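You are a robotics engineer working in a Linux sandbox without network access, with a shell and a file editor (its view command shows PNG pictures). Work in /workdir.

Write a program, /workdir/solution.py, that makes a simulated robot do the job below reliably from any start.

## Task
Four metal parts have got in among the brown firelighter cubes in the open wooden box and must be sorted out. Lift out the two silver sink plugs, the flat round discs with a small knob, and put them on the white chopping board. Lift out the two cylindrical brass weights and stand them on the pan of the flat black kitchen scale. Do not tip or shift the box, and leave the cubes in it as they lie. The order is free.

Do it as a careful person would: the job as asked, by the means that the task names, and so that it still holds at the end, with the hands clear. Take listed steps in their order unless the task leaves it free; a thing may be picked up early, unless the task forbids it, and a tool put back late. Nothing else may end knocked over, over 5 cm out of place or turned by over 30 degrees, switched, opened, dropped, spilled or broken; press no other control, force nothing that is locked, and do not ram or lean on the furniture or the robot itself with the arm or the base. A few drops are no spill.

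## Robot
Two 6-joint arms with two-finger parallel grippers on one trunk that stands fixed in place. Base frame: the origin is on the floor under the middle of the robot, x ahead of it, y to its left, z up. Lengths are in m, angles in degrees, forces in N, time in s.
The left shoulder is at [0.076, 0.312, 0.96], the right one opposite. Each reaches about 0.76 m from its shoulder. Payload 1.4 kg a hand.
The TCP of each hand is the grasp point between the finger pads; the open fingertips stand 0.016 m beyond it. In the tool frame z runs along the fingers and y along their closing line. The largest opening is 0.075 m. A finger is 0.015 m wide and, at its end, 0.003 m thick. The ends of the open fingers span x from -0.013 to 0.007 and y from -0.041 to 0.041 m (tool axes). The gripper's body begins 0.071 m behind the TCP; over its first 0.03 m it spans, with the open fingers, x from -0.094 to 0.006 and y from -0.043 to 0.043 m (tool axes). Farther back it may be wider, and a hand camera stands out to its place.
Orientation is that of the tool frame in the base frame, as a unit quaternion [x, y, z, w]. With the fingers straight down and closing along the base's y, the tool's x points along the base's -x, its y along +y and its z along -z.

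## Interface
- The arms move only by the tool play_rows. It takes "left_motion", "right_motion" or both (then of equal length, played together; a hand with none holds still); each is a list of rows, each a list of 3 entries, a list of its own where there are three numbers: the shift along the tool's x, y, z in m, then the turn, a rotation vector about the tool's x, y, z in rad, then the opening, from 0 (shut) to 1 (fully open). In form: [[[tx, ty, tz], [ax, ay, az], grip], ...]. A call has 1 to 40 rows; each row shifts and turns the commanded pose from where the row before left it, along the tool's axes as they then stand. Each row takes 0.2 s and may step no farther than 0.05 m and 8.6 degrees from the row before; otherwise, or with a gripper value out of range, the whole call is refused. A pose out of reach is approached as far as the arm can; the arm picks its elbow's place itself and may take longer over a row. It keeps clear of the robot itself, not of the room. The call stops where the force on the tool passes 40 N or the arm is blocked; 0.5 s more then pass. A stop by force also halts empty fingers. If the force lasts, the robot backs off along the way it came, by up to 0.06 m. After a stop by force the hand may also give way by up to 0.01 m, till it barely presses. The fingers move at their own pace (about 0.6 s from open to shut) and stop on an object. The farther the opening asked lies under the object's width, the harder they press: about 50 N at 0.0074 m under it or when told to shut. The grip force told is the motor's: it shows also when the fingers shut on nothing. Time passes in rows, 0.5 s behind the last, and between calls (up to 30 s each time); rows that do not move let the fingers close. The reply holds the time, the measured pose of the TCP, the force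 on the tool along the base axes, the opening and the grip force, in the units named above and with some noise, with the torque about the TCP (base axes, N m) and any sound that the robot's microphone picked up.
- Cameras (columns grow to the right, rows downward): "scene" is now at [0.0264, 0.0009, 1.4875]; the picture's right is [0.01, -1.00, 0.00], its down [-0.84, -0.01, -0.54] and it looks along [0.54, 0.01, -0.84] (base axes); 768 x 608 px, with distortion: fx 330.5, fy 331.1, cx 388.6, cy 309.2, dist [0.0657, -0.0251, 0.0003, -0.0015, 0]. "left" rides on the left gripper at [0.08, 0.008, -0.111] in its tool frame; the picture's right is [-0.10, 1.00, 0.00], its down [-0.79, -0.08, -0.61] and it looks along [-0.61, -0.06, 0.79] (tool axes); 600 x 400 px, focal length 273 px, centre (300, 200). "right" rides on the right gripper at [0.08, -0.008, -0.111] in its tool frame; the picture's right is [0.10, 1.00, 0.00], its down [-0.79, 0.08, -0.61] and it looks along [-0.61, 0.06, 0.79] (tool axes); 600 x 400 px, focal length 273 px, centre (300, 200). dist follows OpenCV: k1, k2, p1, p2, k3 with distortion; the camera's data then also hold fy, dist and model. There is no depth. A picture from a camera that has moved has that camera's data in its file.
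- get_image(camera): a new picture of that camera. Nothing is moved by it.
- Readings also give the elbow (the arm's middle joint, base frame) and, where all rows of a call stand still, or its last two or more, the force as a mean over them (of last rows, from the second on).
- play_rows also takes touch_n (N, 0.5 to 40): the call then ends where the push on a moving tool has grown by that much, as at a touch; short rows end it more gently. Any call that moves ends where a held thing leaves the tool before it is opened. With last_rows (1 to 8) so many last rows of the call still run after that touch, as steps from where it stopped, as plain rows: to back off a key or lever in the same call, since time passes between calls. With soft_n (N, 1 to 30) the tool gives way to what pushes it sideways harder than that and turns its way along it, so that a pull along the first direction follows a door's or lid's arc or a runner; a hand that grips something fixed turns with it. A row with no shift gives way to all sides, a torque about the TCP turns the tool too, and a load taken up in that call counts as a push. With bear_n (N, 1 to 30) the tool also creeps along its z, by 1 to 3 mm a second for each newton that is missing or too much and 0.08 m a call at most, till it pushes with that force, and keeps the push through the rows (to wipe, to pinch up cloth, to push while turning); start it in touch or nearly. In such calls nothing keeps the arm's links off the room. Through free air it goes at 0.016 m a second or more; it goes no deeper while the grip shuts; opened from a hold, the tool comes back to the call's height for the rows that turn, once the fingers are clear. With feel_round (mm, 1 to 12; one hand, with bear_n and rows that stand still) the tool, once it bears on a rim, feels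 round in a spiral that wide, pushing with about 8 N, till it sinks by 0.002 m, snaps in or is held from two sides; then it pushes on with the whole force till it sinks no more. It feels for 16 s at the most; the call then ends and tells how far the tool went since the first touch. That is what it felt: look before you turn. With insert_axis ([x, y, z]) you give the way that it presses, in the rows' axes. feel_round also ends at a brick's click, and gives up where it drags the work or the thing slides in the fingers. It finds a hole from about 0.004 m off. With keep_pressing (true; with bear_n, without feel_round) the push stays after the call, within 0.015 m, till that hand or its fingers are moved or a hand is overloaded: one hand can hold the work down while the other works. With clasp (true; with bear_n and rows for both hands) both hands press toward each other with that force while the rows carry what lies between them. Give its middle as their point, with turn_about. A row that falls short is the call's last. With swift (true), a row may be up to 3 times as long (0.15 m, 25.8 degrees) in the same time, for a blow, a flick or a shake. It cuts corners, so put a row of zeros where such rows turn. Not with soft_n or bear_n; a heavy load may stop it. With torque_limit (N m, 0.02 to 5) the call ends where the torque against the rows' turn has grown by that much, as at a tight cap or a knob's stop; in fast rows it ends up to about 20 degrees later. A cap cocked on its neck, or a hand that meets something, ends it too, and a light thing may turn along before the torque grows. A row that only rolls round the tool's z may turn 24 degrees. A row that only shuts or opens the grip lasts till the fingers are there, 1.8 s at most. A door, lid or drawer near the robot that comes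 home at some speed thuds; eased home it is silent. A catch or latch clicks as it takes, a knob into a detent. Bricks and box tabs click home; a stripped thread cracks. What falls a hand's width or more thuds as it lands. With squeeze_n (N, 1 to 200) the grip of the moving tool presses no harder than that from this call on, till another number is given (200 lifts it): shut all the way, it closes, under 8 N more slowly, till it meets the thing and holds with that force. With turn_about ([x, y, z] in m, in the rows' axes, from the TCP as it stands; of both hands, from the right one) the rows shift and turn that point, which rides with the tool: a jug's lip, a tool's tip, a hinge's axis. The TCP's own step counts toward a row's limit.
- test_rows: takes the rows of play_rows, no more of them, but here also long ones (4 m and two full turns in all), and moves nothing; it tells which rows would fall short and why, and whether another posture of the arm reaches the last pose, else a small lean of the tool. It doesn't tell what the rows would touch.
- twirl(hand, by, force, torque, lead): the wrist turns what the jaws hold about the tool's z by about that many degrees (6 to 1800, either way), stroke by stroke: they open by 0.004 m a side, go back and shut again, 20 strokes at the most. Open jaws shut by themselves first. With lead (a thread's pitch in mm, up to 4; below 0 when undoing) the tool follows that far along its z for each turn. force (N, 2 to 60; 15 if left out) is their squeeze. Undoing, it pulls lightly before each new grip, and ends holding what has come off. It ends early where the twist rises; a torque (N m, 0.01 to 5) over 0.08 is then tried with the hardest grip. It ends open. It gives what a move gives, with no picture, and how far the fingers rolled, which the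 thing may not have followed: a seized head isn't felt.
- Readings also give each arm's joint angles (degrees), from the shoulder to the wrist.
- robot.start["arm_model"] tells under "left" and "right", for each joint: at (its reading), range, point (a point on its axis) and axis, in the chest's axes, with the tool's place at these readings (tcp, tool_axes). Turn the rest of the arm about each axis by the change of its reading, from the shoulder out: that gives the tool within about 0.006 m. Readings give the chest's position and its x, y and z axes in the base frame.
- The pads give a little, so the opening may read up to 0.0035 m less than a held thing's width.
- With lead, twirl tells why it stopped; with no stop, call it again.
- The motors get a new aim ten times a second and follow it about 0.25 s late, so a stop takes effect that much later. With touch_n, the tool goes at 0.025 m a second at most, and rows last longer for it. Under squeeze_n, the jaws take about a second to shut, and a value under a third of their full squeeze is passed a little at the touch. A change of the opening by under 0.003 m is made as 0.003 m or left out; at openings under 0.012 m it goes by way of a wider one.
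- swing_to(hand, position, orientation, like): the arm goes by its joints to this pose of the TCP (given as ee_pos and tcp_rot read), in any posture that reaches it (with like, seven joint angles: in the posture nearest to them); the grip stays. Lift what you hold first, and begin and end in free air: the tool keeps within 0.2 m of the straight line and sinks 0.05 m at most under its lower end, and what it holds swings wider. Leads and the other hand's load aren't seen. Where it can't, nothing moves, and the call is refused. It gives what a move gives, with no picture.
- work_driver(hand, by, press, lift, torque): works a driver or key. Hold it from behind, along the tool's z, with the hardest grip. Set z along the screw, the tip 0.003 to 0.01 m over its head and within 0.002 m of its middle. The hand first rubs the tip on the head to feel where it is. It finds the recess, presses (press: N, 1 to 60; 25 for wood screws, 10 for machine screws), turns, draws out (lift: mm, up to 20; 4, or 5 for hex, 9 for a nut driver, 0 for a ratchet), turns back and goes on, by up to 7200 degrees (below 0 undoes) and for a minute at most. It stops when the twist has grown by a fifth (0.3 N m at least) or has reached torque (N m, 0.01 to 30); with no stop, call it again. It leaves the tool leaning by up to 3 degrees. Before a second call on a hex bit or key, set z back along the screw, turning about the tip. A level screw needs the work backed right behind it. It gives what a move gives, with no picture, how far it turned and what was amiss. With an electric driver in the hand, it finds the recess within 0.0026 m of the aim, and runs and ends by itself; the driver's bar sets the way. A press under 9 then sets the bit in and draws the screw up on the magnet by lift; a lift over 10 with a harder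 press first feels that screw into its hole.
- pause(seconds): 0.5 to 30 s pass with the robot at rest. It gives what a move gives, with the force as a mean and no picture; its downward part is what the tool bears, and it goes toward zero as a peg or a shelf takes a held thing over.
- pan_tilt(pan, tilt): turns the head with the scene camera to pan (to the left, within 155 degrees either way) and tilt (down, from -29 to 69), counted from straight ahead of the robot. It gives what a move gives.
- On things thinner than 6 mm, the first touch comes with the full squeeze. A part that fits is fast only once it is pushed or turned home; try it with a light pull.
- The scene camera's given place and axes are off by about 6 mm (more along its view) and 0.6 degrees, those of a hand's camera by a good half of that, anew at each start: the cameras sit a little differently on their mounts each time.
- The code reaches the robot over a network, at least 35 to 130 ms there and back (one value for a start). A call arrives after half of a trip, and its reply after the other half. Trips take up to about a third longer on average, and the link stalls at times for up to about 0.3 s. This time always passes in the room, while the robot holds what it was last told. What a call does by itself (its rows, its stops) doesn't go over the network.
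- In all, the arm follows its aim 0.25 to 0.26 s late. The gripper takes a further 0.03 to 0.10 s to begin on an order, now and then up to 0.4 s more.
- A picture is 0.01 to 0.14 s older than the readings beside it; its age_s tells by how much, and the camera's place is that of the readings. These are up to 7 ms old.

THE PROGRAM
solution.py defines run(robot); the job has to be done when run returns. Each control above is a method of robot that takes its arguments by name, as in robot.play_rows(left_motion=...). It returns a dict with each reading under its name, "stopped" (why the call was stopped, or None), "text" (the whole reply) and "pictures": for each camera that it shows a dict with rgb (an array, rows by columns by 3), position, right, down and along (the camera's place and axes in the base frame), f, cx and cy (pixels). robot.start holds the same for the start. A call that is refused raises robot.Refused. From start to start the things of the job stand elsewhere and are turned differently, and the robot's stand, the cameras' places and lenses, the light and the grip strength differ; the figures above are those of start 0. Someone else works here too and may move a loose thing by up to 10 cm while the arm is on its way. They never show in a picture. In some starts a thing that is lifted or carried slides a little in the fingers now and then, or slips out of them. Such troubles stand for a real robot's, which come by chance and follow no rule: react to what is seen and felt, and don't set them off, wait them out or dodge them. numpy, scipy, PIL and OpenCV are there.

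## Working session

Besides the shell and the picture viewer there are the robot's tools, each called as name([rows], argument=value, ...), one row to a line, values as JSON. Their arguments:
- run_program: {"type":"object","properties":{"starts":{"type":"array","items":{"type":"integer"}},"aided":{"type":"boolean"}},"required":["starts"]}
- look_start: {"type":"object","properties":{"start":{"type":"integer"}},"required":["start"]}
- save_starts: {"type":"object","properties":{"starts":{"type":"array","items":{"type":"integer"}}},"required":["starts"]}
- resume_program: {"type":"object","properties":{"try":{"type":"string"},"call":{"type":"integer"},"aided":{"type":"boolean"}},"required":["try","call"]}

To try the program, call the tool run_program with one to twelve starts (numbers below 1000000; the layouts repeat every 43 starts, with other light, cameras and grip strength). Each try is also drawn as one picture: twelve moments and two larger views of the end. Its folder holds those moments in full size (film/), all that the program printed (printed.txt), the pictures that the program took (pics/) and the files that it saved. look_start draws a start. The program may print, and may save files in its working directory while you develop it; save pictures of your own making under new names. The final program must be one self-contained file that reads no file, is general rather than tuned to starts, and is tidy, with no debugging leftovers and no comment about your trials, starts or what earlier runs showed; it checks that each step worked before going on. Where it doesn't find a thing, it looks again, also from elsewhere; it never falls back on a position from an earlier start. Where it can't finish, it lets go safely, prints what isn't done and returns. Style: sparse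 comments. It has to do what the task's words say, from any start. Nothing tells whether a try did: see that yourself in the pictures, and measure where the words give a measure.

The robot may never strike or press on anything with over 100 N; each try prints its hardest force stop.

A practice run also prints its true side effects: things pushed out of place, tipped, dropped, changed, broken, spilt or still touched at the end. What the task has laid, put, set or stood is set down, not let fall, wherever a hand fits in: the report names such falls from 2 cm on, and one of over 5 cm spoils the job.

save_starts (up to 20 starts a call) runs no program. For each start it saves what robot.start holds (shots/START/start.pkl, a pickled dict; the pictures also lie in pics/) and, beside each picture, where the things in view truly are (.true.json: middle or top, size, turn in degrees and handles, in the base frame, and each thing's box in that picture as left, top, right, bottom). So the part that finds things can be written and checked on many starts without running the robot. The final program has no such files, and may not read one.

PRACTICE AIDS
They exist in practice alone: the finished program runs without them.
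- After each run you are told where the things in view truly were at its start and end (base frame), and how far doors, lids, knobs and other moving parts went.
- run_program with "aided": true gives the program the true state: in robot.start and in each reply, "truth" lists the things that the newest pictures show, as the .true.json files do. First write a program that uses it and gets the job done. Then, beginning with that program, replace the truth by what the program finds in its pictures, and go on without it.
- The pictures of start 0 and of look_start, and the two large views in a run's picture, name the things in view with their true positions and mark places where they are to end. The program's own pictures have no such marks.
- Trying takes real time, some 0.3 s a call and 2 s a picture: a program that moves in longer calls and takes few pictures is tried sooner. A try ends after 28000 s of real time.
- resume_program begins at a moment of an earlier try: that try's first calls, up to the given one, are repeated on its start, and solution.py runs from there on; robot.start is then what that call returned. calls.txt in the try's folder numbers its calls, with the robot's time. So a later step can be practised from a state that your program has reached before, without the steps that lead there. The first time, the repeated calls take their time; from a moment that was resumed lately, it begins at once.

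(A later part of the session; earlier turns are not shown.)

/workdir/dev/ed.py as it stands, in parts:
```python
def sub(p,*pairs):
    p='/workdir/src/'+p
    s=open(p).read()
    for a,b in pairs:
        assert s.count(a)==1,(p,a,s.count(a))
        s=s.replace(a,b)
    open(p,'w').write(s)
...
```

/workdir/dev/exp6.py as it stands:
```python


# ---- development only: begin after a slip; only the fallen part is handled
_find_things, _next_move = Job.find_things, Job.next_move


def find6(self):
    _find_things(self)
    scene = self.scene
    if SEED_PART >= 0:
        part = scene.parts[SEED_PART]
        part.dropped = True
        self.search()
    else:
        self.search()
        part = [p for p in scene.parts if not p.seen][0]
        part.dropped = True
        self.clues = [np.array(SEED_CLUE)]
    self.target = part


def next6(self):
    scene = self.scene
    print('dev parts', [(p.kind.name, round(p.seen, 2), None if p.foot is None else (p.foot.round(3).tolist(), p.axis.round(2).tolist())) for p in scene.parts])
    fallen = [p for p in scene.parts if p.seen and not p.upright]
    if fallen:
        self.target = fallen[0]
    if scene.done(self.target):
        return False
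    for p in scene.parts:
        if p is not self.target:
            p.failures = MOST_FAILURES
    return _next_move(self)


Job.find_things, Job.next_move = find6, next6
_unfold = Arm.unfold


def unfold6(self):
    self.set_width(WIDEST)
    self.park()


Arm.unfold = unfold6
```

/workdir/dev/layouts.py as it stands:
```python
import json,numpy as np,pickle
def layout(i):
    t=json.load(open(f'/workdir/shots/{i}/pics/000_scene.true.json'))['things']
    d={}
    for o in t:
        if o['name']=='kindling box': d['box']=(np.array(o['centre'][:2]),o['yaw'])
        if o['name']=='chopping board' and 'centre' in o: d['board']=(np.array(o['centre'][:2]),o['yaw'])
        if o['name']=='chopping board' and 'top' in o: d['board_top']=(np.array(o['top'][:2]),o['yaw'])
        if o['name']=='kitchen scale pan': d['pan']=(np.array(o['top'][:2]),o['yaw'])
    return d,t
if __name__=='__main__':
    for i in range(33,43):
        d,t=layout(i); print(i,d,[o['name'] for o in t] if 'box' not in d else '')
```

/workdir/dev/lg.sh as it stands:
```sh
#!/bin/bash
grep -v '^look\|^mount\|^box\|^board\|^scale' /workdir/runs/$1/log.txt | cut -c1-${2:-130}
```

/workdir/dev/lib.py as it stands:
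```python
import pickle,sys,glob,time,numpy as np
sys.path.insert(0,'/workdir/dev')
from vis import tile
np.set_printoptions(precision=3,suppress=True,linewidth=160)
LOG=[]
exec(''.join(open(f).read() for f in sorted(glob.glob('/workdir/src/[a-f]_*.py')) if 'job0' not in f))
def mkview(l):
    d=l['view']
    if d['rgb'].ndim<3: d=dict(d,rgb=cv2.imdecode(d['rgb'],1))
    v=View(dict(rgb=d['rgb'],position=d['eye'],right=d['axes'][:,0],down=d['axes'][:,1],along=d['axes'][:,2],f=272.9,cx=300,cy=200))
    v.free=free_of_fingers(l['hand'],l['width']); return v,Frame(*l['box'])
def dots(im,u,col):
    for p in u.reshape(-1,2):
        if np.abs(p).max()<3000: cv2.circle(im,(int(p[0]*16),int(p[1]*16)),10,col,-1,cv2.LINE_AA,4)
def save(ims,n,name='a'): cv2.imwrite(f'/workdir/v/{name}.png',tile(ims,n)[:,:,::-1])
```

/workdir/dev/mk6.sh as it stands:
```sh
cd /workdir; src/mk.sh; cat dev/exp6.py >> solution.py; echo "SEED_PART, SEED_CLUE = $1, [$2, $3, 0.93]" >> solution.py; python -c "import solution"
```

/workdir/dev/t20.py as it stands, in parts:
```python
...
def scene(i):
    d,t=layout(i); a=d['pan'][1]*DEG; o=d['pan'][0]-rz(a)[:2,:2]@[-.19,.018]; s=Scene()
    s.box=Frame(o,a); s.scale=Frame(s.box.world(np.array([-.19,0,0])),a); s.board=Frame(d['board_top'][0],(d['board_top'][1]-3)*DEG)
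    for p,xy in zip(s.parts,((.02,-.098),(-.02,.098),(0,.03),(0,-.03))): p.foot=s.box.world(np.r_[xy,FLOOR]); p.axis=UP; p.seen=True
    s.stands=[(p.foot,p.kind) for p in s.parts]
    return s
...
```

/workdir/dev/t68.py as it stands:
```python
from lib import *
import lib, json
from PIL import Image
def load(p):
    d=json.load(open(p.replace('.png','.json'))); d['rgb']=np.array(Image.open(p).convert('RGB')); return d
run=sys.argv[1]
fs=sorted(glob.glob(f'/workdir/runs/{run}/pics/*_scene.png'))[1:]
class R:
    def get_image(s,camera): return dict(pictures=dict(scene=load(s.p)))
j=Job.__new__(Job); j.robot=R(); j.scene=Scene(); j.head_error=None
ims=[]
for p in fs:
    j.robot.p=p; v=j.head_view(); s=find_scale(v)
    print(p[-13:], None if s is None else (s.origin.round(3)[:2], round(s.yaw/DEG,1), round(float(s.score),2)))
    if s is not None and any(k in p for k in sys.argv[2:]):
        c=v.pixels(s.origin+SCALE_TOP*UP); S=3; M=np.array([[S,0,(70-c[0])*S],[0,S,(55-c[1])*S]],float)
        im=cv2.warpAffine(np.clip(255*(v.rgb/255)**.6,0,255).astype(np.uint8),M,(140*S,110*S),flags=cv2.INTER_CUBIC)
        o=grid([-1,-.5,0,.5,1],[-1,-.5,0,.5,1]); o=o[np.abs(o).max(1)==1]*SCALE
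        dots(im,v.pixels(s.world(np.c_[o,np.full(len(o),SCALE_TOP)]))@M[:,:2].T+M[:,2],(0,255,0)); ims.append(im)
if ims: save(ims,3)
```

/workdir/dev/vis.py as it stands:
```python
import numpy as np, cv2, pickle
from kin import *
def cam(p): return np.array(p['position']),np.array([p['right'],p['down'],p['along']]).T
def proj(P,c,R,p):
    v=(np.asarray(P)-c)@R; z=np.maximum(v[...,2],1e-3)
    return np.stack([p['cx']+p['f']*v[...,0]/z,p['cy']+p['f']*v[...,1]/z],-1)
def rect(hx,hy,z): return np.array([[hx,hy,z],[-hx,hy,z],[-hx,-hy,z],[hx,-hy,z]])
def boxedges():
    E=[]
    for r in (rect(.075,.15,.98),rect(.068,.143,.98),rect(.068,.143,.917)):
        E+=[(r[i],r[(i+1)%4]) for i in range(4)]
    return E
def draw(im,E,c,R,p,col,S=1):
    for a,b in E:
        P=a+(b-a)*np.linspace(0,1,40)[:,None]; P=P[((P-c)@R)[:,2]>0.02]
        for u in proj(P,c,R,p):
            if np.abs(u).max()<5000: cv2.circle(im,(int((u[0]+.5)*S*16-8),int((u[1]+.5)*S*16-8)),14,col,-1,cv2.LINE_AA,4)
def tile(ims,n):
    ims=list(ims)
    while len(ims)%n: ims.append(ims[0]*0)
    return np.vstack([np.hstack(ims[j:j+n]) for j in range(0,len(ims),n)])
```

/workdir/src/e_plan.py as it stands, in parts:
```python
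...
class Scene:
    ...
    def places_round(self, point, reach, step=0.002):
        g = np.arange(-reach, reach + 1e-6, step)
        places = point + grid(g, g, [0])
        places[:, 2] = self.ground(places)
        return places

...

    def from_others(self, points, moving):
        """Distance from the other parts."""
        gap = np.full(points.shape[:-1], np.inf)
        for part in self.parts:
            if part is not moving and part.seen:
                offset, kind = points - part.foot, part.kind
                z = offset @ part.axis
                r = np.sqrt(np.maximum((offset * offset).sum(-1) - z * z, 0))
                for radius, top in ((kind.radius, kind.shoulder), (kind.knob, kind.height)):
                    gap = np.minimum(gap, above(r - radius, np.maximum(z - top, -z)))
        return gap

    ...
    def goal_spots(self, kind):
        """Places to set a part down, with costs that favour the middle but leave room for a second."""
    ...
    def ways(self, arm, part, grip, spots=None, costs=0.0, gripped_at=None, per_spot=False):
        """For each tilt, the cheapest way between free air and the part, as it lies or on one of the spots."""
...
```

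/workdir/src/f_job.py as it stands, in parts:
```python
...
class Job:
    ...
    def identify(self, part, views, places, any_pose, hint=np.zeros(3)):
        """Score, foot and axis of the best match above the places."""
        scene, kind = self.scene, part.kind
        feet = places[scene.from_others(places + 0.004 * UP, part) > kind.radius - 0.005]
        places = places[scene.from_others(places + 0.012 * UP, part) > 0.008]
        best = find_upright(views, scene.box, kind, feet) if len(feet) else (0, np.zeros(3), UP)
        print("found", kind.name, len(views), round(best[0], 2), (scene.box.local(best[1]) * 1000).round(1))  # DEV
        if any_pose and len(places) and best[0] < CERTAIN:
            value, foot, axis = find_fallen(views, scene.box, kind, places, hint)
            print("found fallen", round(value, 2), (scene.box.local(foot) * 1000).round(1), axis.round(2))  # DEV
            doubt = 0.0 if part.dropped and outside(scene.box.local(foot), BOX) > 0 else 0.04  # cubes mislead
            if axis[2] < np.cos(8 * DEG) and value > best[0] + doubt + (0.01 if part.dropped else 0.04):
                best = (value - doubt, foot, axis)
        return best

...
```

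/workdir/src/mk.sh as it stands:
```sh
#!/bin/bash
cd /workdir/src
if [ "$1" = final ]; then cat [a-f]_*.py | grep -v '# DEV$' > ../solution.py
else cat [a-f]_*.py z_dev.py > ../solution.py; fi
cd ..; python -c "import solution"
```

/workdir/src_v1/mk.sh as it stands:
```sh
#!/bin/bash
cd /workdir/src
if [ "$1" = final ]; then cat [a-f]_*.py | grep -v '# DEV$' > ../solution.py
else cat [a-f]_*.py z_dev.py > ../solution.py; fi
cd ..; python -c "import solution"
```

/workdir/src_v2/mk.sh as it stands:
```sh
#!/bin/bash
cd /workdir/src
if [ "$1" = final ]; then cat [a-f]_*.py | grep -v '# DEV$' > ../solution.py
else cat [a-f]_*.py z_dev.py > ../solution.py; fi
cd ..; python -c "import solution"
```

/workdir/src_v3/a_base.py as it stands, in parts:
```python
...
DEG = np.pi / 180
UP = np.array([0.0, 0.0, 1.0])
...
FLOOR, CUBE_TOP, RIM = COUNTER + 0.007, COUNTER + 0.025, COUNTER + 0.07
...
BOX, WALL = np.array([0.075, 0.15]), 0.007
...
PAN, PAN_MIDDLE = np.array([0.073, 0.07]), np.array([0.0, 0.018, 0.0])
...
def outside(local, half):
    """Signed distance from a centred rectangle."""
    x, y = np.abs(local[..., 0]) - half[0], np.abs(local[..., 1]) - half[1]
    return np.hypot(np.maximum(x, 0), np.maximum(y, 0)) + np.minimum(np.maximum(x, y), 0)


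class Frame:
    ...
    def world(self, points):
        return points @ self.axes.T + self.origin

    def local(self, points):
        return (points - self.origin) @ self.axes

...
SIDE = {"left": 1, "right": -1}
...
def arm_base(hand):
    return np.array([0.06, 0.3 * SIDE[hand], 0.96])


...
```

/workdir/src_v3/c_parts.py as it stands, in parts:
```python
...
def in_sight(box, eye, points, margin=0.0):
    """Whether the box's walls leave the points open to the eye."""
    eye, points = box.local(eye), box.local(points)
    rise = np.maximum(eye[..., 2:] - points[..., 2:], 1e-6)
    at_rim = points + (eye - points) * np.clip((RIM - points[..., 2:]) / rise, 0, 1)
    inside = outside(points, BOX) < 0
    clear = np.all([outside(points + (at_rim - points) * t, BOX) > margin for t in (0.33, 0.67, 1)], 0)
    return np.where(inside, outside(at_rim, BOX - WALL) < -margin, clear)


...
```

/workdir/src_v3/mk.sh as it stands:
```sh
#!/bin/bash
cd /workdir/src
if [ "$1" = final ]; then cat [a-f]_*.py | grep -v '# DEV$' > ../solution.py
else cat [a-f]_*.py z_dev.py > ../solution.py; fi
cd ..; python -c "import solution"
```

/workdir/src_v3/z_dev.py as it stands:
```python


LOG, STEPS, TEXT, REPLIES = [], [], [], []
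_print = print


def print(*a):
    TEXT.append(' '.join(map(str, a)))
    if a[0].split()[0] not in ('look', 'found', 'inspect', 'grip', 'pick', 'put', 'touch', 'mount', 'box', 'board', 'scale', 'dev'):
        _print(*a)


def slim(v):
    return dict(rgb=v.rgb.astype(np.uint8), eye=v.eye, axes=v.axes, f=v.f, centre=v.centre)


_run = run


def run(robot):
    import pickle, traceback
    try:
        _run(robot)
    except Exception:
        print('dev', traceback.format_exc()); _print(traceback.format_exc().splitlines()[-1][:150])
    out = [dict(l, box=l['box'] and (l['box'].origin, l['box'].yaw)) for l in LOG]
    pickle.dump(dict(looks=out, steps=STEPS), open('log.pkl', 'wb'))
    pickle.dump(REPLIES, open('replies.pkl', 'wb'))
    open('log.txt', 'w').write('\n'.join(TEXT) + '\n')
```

View /workdir/v/a.png

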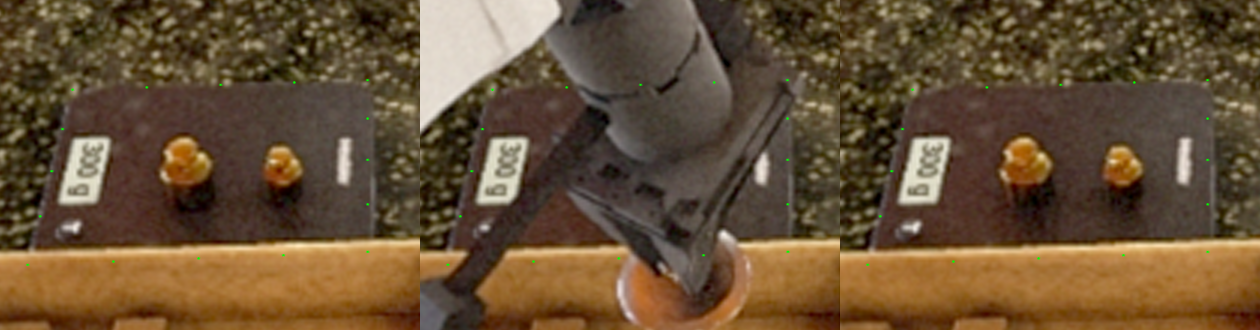

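```bash
cd /workdir/dev; sed -i 's/^ims=\[\]$/ims=[]; lib.slim=lambda v:None/' t68.py; python t68.py 045_start209 2>&1 | grep -v "^scale\|^box"
```

```text
007_scene.png (array([0.588, 0.128]), np.float64(180.0), 2.58)
008_scene.png (array([0.588, 0.128]), np.float64(180.0), 2.58)
074_scene.png (array([0.587, 0.128]), np.float64(180.0), 2.55)
105_scene.png (array([0.586, 0.128]), np.float64(180.0), 2.44)
147_scene.png (array([0.587, 0.13 ]), np.float64(180.0), 2.33)
175_scene.png (array([0.586, 0.128]), np.float64(180.0), 2.46)
218_scene.png (array([0.588, 0.128]), np.float64(180.0), 2.44)
288_scene.png (array([0.587, 0.128]), np.float64(180.0), 2.44)
318_scene.png (array([0.588, 0.128]), np.float64(180.0), 2.46)
359_scene.png (array([0.582, 0.129]), np.float64(177.0), 2.14)
362_scene.png (array([0.585, 0.129]), np.float64(178.5), 2.13)
391_scene.png (array([0.586, 0.128]), np.float64(180.0), 2.41)
439_scene.png (array([0.588, 0.13 ]), np.float64(180.0), 2.46)
469_scene.png (array([0.588, 0.128]), np.float64(180.0), 2.49)
```

```bash
cd /workdir; python - <<'E'
import sys; sys.path.insert(0,'dev')
from ed import *
sub('e_plan.py',('''    def from_others(self''','''    def rim_places(self, near):
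        """Places where a part may stand on the box's rim, as far as the given places extend."""
        places = self.places_round(self.box.origin, 0.17) * [1, 1, 0] + RIM * UP
        close = np.all((places > near.min(0) - 0.02)[:, :2] & (places < near.max(0) + 0.02)[:, :2], 1)
        return places[close & (np.abs(outside(self.box.local(places), BOX) + 0.014) < 0.015)]

    def from_others(self'''))
sub('f_job.py',("""        feet = places[scene.from_others(places + 0.004 * UP, part) > kind.radius - 0.005]
""","""        feet = np.vstack([places, scene.rim_places(places)]) if part.dropped else places
        feet = feet[scene.from_others(feet + 0.004 * UP, part) > kind.radius - 0.005]
"""))
sub('c_parts.py',("""    return np.where(inside, outside(at_rim, BOX - WALL) < -margin, clear)
""","""    return np.where(inside, outside(at_rim, BOX - WALL) < -margin, clear) | (points[..., 2] > RIM)
"""))
E
awk '$2>455 && $2<490' runs/045_start205/calls.txt | tr '\n' ';'; echo; grep -n get_image runs/045_start205/calls.txt | sed -n 28,40p | tr '\n' ';'; cd dev; cat t20.py; timeout 400 python t21b.py 12 19 34 | cut -c1-200
```

```text
344 456.8 s play_rows;345 461.6 s play_rows;346 461.7 s get_image;347 463.7 s play_rows;348 469.0 s play_rows;349 469.2 s get_image;350 472.6 s play_rows;351 472.7 s get_image;352 475.7 s play_rows;353 475.8 s get_image;354 479.2 s play_rows;355 481.5 s play_rows;356 481.6 s get_image;357 483.6 s play_rows;358 483.7 s get_image;359 486.2 s play_rows;360 486.3 s get_image;
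237:237 330.0 s get_image;242:242 335.4 s get_image;272:272 366.1 s get_image;300:300 400.9 s get_image;303:303 405.6 s get_image;307:307 414.9 s get_image;312:312 422.5 s get_image;346:346 461.7 s get_image;349:349 469.2 s get_image;351:351 472.7 s get_image;353:353 475.8 s get_image;356:356 481.6 s get_image;358:358 483.7 s get_image;from lib import *
from layouts import layout
class Fake:
    start={h+k:v for h in SIDE for k,v in (('_tcp_rot',[0,1,0,0]),('_ee_pos',[.3,.3*SIDE[h],1.03]),('_width',.075))}
def scene(i):
    d,t=layout(i); a=d['pan'][1]*DEG; o=d['pan'][0]-rz(a)[:2,:2]@[-.19,.018]; s=Scene()
    s.box=Frame(o,a); s.scale=Frame(s.box.world(np.array([-.19,0,0])),a); s.board=Frame(d['board_top'][0],(d['board_top'][1]-3)*DEG)
    for p,xy in zip(s.parts,((.02,-.098),(-.02,.098),(0,.03),(0,-.03))): p.foot=s.box.world(np.r_[xy,FLOOR]); p.axis=UP; p.seen=True
    s.stands=[(p.foot,p.kind) for p in s.parts]
    return s
arms=[Arm(Fake,h) for h in SIDE]
if __name__=='__main__':
  for i in map(int,sys.argv[1:]):
    s=scene(i); t0=time.time(); line=f'{i:2d}'
    for p,n in zip(s.parts,('p1','p2','H','L')):
        line+=f' |{n}'
        for a in arms:
            g=p.kind.grips[0]
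            picks=s.ways(a,p,g,p.foot[None],np.zeros(1)); puts=s.ways(a,p,g,*s.goal_spots(p.kind))
            c,pi,pu=best_pair(p.kind,picks,puts)
            if np.isfinite(c): line+=f' {a.hand[0]}{c:.1f}({pi.tilt/DEG:.0f}/{pu.tilt/DEG:.0f} {pi.gap*1000:.0f}/{pu.gap*1000:.0f})'
            else: line+=f' {a.hand[0]}-{"P" if picks else ""}{"U" if puts else ""}'
    print(line,round(time.time()-t0,1),flush=True)Traceback (most recent call last):
  File "/workdir/dev/t21b.py", line 11, in <module>
    line+=f' {pi.arm.hand[0]}{p.kind.grips.index(pi.grip)}:{c:.1f}({pi.angle/DEG:.0f}/{pu.angle/DEG:.0f} {pi.gap*1000:.0f}/{pu.gap*1000:.0f})'
                                                                                                          ^^^^^^
AttributeError: 'Way' object has no attribute 'gap'
```

```bash
cd /workdir/dev; cat > t69.py <<'E'
from t20 import *
import lib
for i in (12,19,34):
    s=scene(i); print(i,'box',s.box.origin.round(3)[:2],round(s.box.yaw/DEG),'pan',s.scale.world(PAN_MIDDLE).round(3)[:2])
    for p,n in zip(s.parts,('p1','p2','H','L')):
        line=f'   {n} {p.foot.round(3)[:2]} dist '+' '.join(f'{np.linalg.norm((p.foot-arm_base(h))[:2]):.3f}' for h in SIDE)
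        for a in arms:
            for gi,g in enumerate(p.kind.grips):
                w=s.ways(a,p,g); u=s.ways(a,p,g,*s.goal_spots(p.kind))
                rng=lambda ws:f'{min(x.angle for x in ws)/DEG:.0f}-{max(x.angle for x in ws)/DEG:.0f}' if ws else '-'
                if w: line+=f' | {a.hand[0]}{gi} pick {rng(w)} put {rng(u)}'
        print(line,flush=True)
E
timeout 560 python t69.py; sed -n 312,345p ../runs/045_start205/calls.txt | tail -5
```

```text
12 box [0.7   0.007] 135 pan [ 0.822 -0.14 ]
   p1 [0.756 0.091] dist 0.726 0.798
   p2 [ 0.645 -0.076] dist 0.696 0.626 | r0 pick 38-44 put 2-58 | r1 pick 38-44 put 2-60
   H [ 0.679 -0.014] dist 0.694 0.682 | l1 pick 56-56 put - | l2 pick 60-67 put - | r2 pick 54-66 put -
   L [0.722 0.028] dist 0.715 0.739 | l2 pick 63-63 put -
19 box [0.696 0.003] 135 pan [ 0.818 -0.144]
   p1 [0.752 0.087] dist 0.724 0.792
   p2 [ 0.641 -0.08 ] dist 0.695 0.621 | l1 pick 56-56 put 48-60 | r0 pick 38-44 put 2-58 | r1 pick 38-44 put 2-60
   H [ 0.675 -0.018] dist 0.693 0.677 | l1 pick 56-56 put - | l2 pick 60-67 put - | r1 pick 56-56 put - | r2 pick 56-66 put 66-68
   L [0.718 0.024] dist 0.713 0.733 | l2 pick 64-64 put -
34 box [0.679 0.07 ] 135 pan [ 0.801 -0.077]
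   p1 [0.735 0.154] dist 0.690 0.813
   p2 [ 0.624 -0.013] dist 0.645 0.633 | l0 pick 42-58 put 46-58 | l1 pick 42-58 put 46-60
   H [0.658 0.049] dist 0.649 0.692 | l0 pick 44-54 put - | l1 pick 42-56 put - | l2 pick 46-67 put - | r2 pick 63-65 put 66-68
   L [0.701 0.091] dist 0.674 0.751 | l0 pick 50-52 put - | l1 pick 50-54 put - | l2 pick 54-63 put -
341 451.9 s play_rows
342 453.0 s play_rows
343 453.8 s play_rows
344 456.8 s play_rows
345 461.6 s play_rows
```

```bash
cd /workdir; sh dev/mk6.sh 0 0 0
```

```text
(no output)
```

resume_program(try="045_start205", call=345)

```text
start 205: the program ran to its end; ended at 732 s after 115 calls; force stops 0; side effects: none; picture: runs/046_start205/film.png
truly, at the start (base frame, m): plug middle [0.47, 0.212, 0.93], turned 90.0 degrees; chopping board top [0.69, -0.234, 0.919], turned 96.0 degrees; plug middle [0.51, 0.016, 0.93], turned 90.0 degrees; two hundred gram weight middle [0.49, 0.084, 0.94], turned 90.0 degrees; kitchen scale pan top [0.68, 0.096, 0.928], turned -180.0 degrees; hundred gram weight middle [0.49, 0.144, 0.935], turned 90.0 degrees; firelighter cube middle [0.535, 0.214, 0.926], turned 90.0 degrees; kindling box middle [0.49, 0.114, 0.945], turned -180.0 degrees; firelighter cube middle [0.535, 0.144, 0.926], turned 90.0 degrees; kitchen scale tare button middle [0.625, 0.2, 0.929], slid to -0.0 (shut 0.0, open 0.002); kitchen scale middle [0.68, 0.114, 0.919], turned -180.0 degrees
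truly, at the end (base frame, m): plug middle [0.586, -0.235, 0.937], turned 7.0 degrees; chopping board top [0.69, -0.234, 0.919], turned 96.0 degrees; plug middle [0.584, -0.182, 0.932], turned 119.0 degrees; two hundred gram weight middle [0.651, 0.063, 0.951], turned 71.0 degrees; kitchen scale pan top [0.68, 0.096, 0.928], turned -180.0 degrees; hundred gram weight middle [0.65, 0.125, 0.946], turned 80.0 degrees; firelighter cube middle [0.535, 0.214, 0.926], turned 90.0 degrees; kindling box middle [0.49, 0.114, 0.945], turned -180.0 degrees; firelighter cube middle [0.535, 0.144, 0.926], turned 90.0 degrees; firelighter cube middle [0.445, 0.084, 0.926], turned 90.0 degrees
truly, parts that move: kitchen scale tare button slides from 0 (shut) to 2 (open) mm: -0 at the start, -0 to -0 on the way, -0 at the end; island chest top drawer slides from 0 (shut) to 440 (open) mm: 0 at the start, 0 to 0 on the way, 0 at the end; island chest second drawer slides from 0 (shut) to 440 (open) mm: 0 at the start, 0 to 0 on the way, 0 at the end; island chest third drawer slides from 0 (shut) to 440 (open) mm: 0 at the start, 0 to 0 on the way, 0 at the end
Not done: a plug is not on the board.
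Not done: a large weight is not on the scale.
Not done: a small weight is not on the scale.
```

```bash
cd /workdir; bash dev/lg.sh 046_start205 150 | grep -v "^dev park" | head -34; cat runs/046_start205/calls.txt | tail -1
```

```text
found plug 6 0.17 [  41.  -135.1  980. ]
found fallen 0.07 [ 31.9 101.  922.9] [-0.25  0.04  0.97]
found plug 6 0.06 [ 45. -97. 917.]
found fallen 0.07 [ 31.9 101.  922.9] [-0.25  0.04  0.97]
found large weight 6 0.03 [ 39.5  30.  917. ]
found fallen 0.1 [ 39.7  91.4 932.9] [ 0.03  1.   -0.02]
found small weight 6 0.04 [-42. -23. 917.]
found fallen 0.12 [-43.6 -11.8 928.9] [ 0.07 -1.    0.  ]
dev changes []
found plug 6 0.07 [  34.  -119.5  917. ]
found fallen 0.07 [ 36.8 108.6 924. ] [-0.29 -0.02  0.96]
found large weight 6 0.03 [ 39.   30.5 917. ]
found fallen 0.09 [ 40.9  16.2 932.3] [0.01 1.   0.05]
found small weight 6 0.03 [-43.5 -36.  917. ]
found fallen 0.1 [ 42.3  49.8 928.9] [ 0.19 -0.98 -0.  ]
dev parts [('plug', np.float64(0.17), ([0.526, -0.033, 0.98], [0.0, 0.0, 1.0])), ('plug', 0.0, None), ('large weight', 0.0, None), ('small weight', 0.
found plug 3 0.22 [  40.  -133.6  980. ]
pick plug right (0.018, 0) 34 5 [-1.   1.5  0. ]
grip [-0.1 -0.1  0.2] 0.0191 [ 0.4  0.  -0.3]
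put right 32 11 [ 0.575 -0.247  0.919  0.     0.     1.   ]
touch [0.1 0.3 5.6] 9.3
dev changes [[87.0, -135.0], [77.0, -336.0], [24.0, -93.0]]
found plug 1 0.18 [  96.5 -346.3  919. ]
found plug 3 0.05 [  71.2 -136.5  917. ]
found fallen 0.09 [ 127.2 -102.1  954.4] [ 0.02  0.65 -0.76]
found large weight 3 0.07 [ 112.4 -101.   928. ]
found fallen 0.08 [  89.6 -116.4  925.3] [0.1  0.99 0.05]
found small weight 3 0.07 [ 89.3 -96.3 910. ]
found fallen 0.11 [  88.8 -122.6  921.8] [-0.01  1.    0.01]
found plug 6 0.04 [ 36.  40. 917.]
found fallen 0.08 [ 41.7  49.7 943.7] [-0.62  0.21 -0.75]
found large weight 6 0.04 [-47.5 -13.5 917. ]
found fallen 0.1 [ 40.4  87.2 932.4] [ 0.02  1.   -0.  ]
found small weight 6 0.06 [-46.5 -11.5 917. ]
460 732.0 s play_rows
```

```bash
cd /workdir; src/mk.sh final; rm -rf src_v3; cp -r src src_v3; awk 'length>120{print FILENAME": "FNR": "length}' solution.py; grep -c "DEV\|SEED\|truth" solution.py; wc -l solution.py; md5sum solution.py
```

```text
1
1409 solution.py
acd6b7f40f3ce825776184ffaf4a71db  solution.py
```

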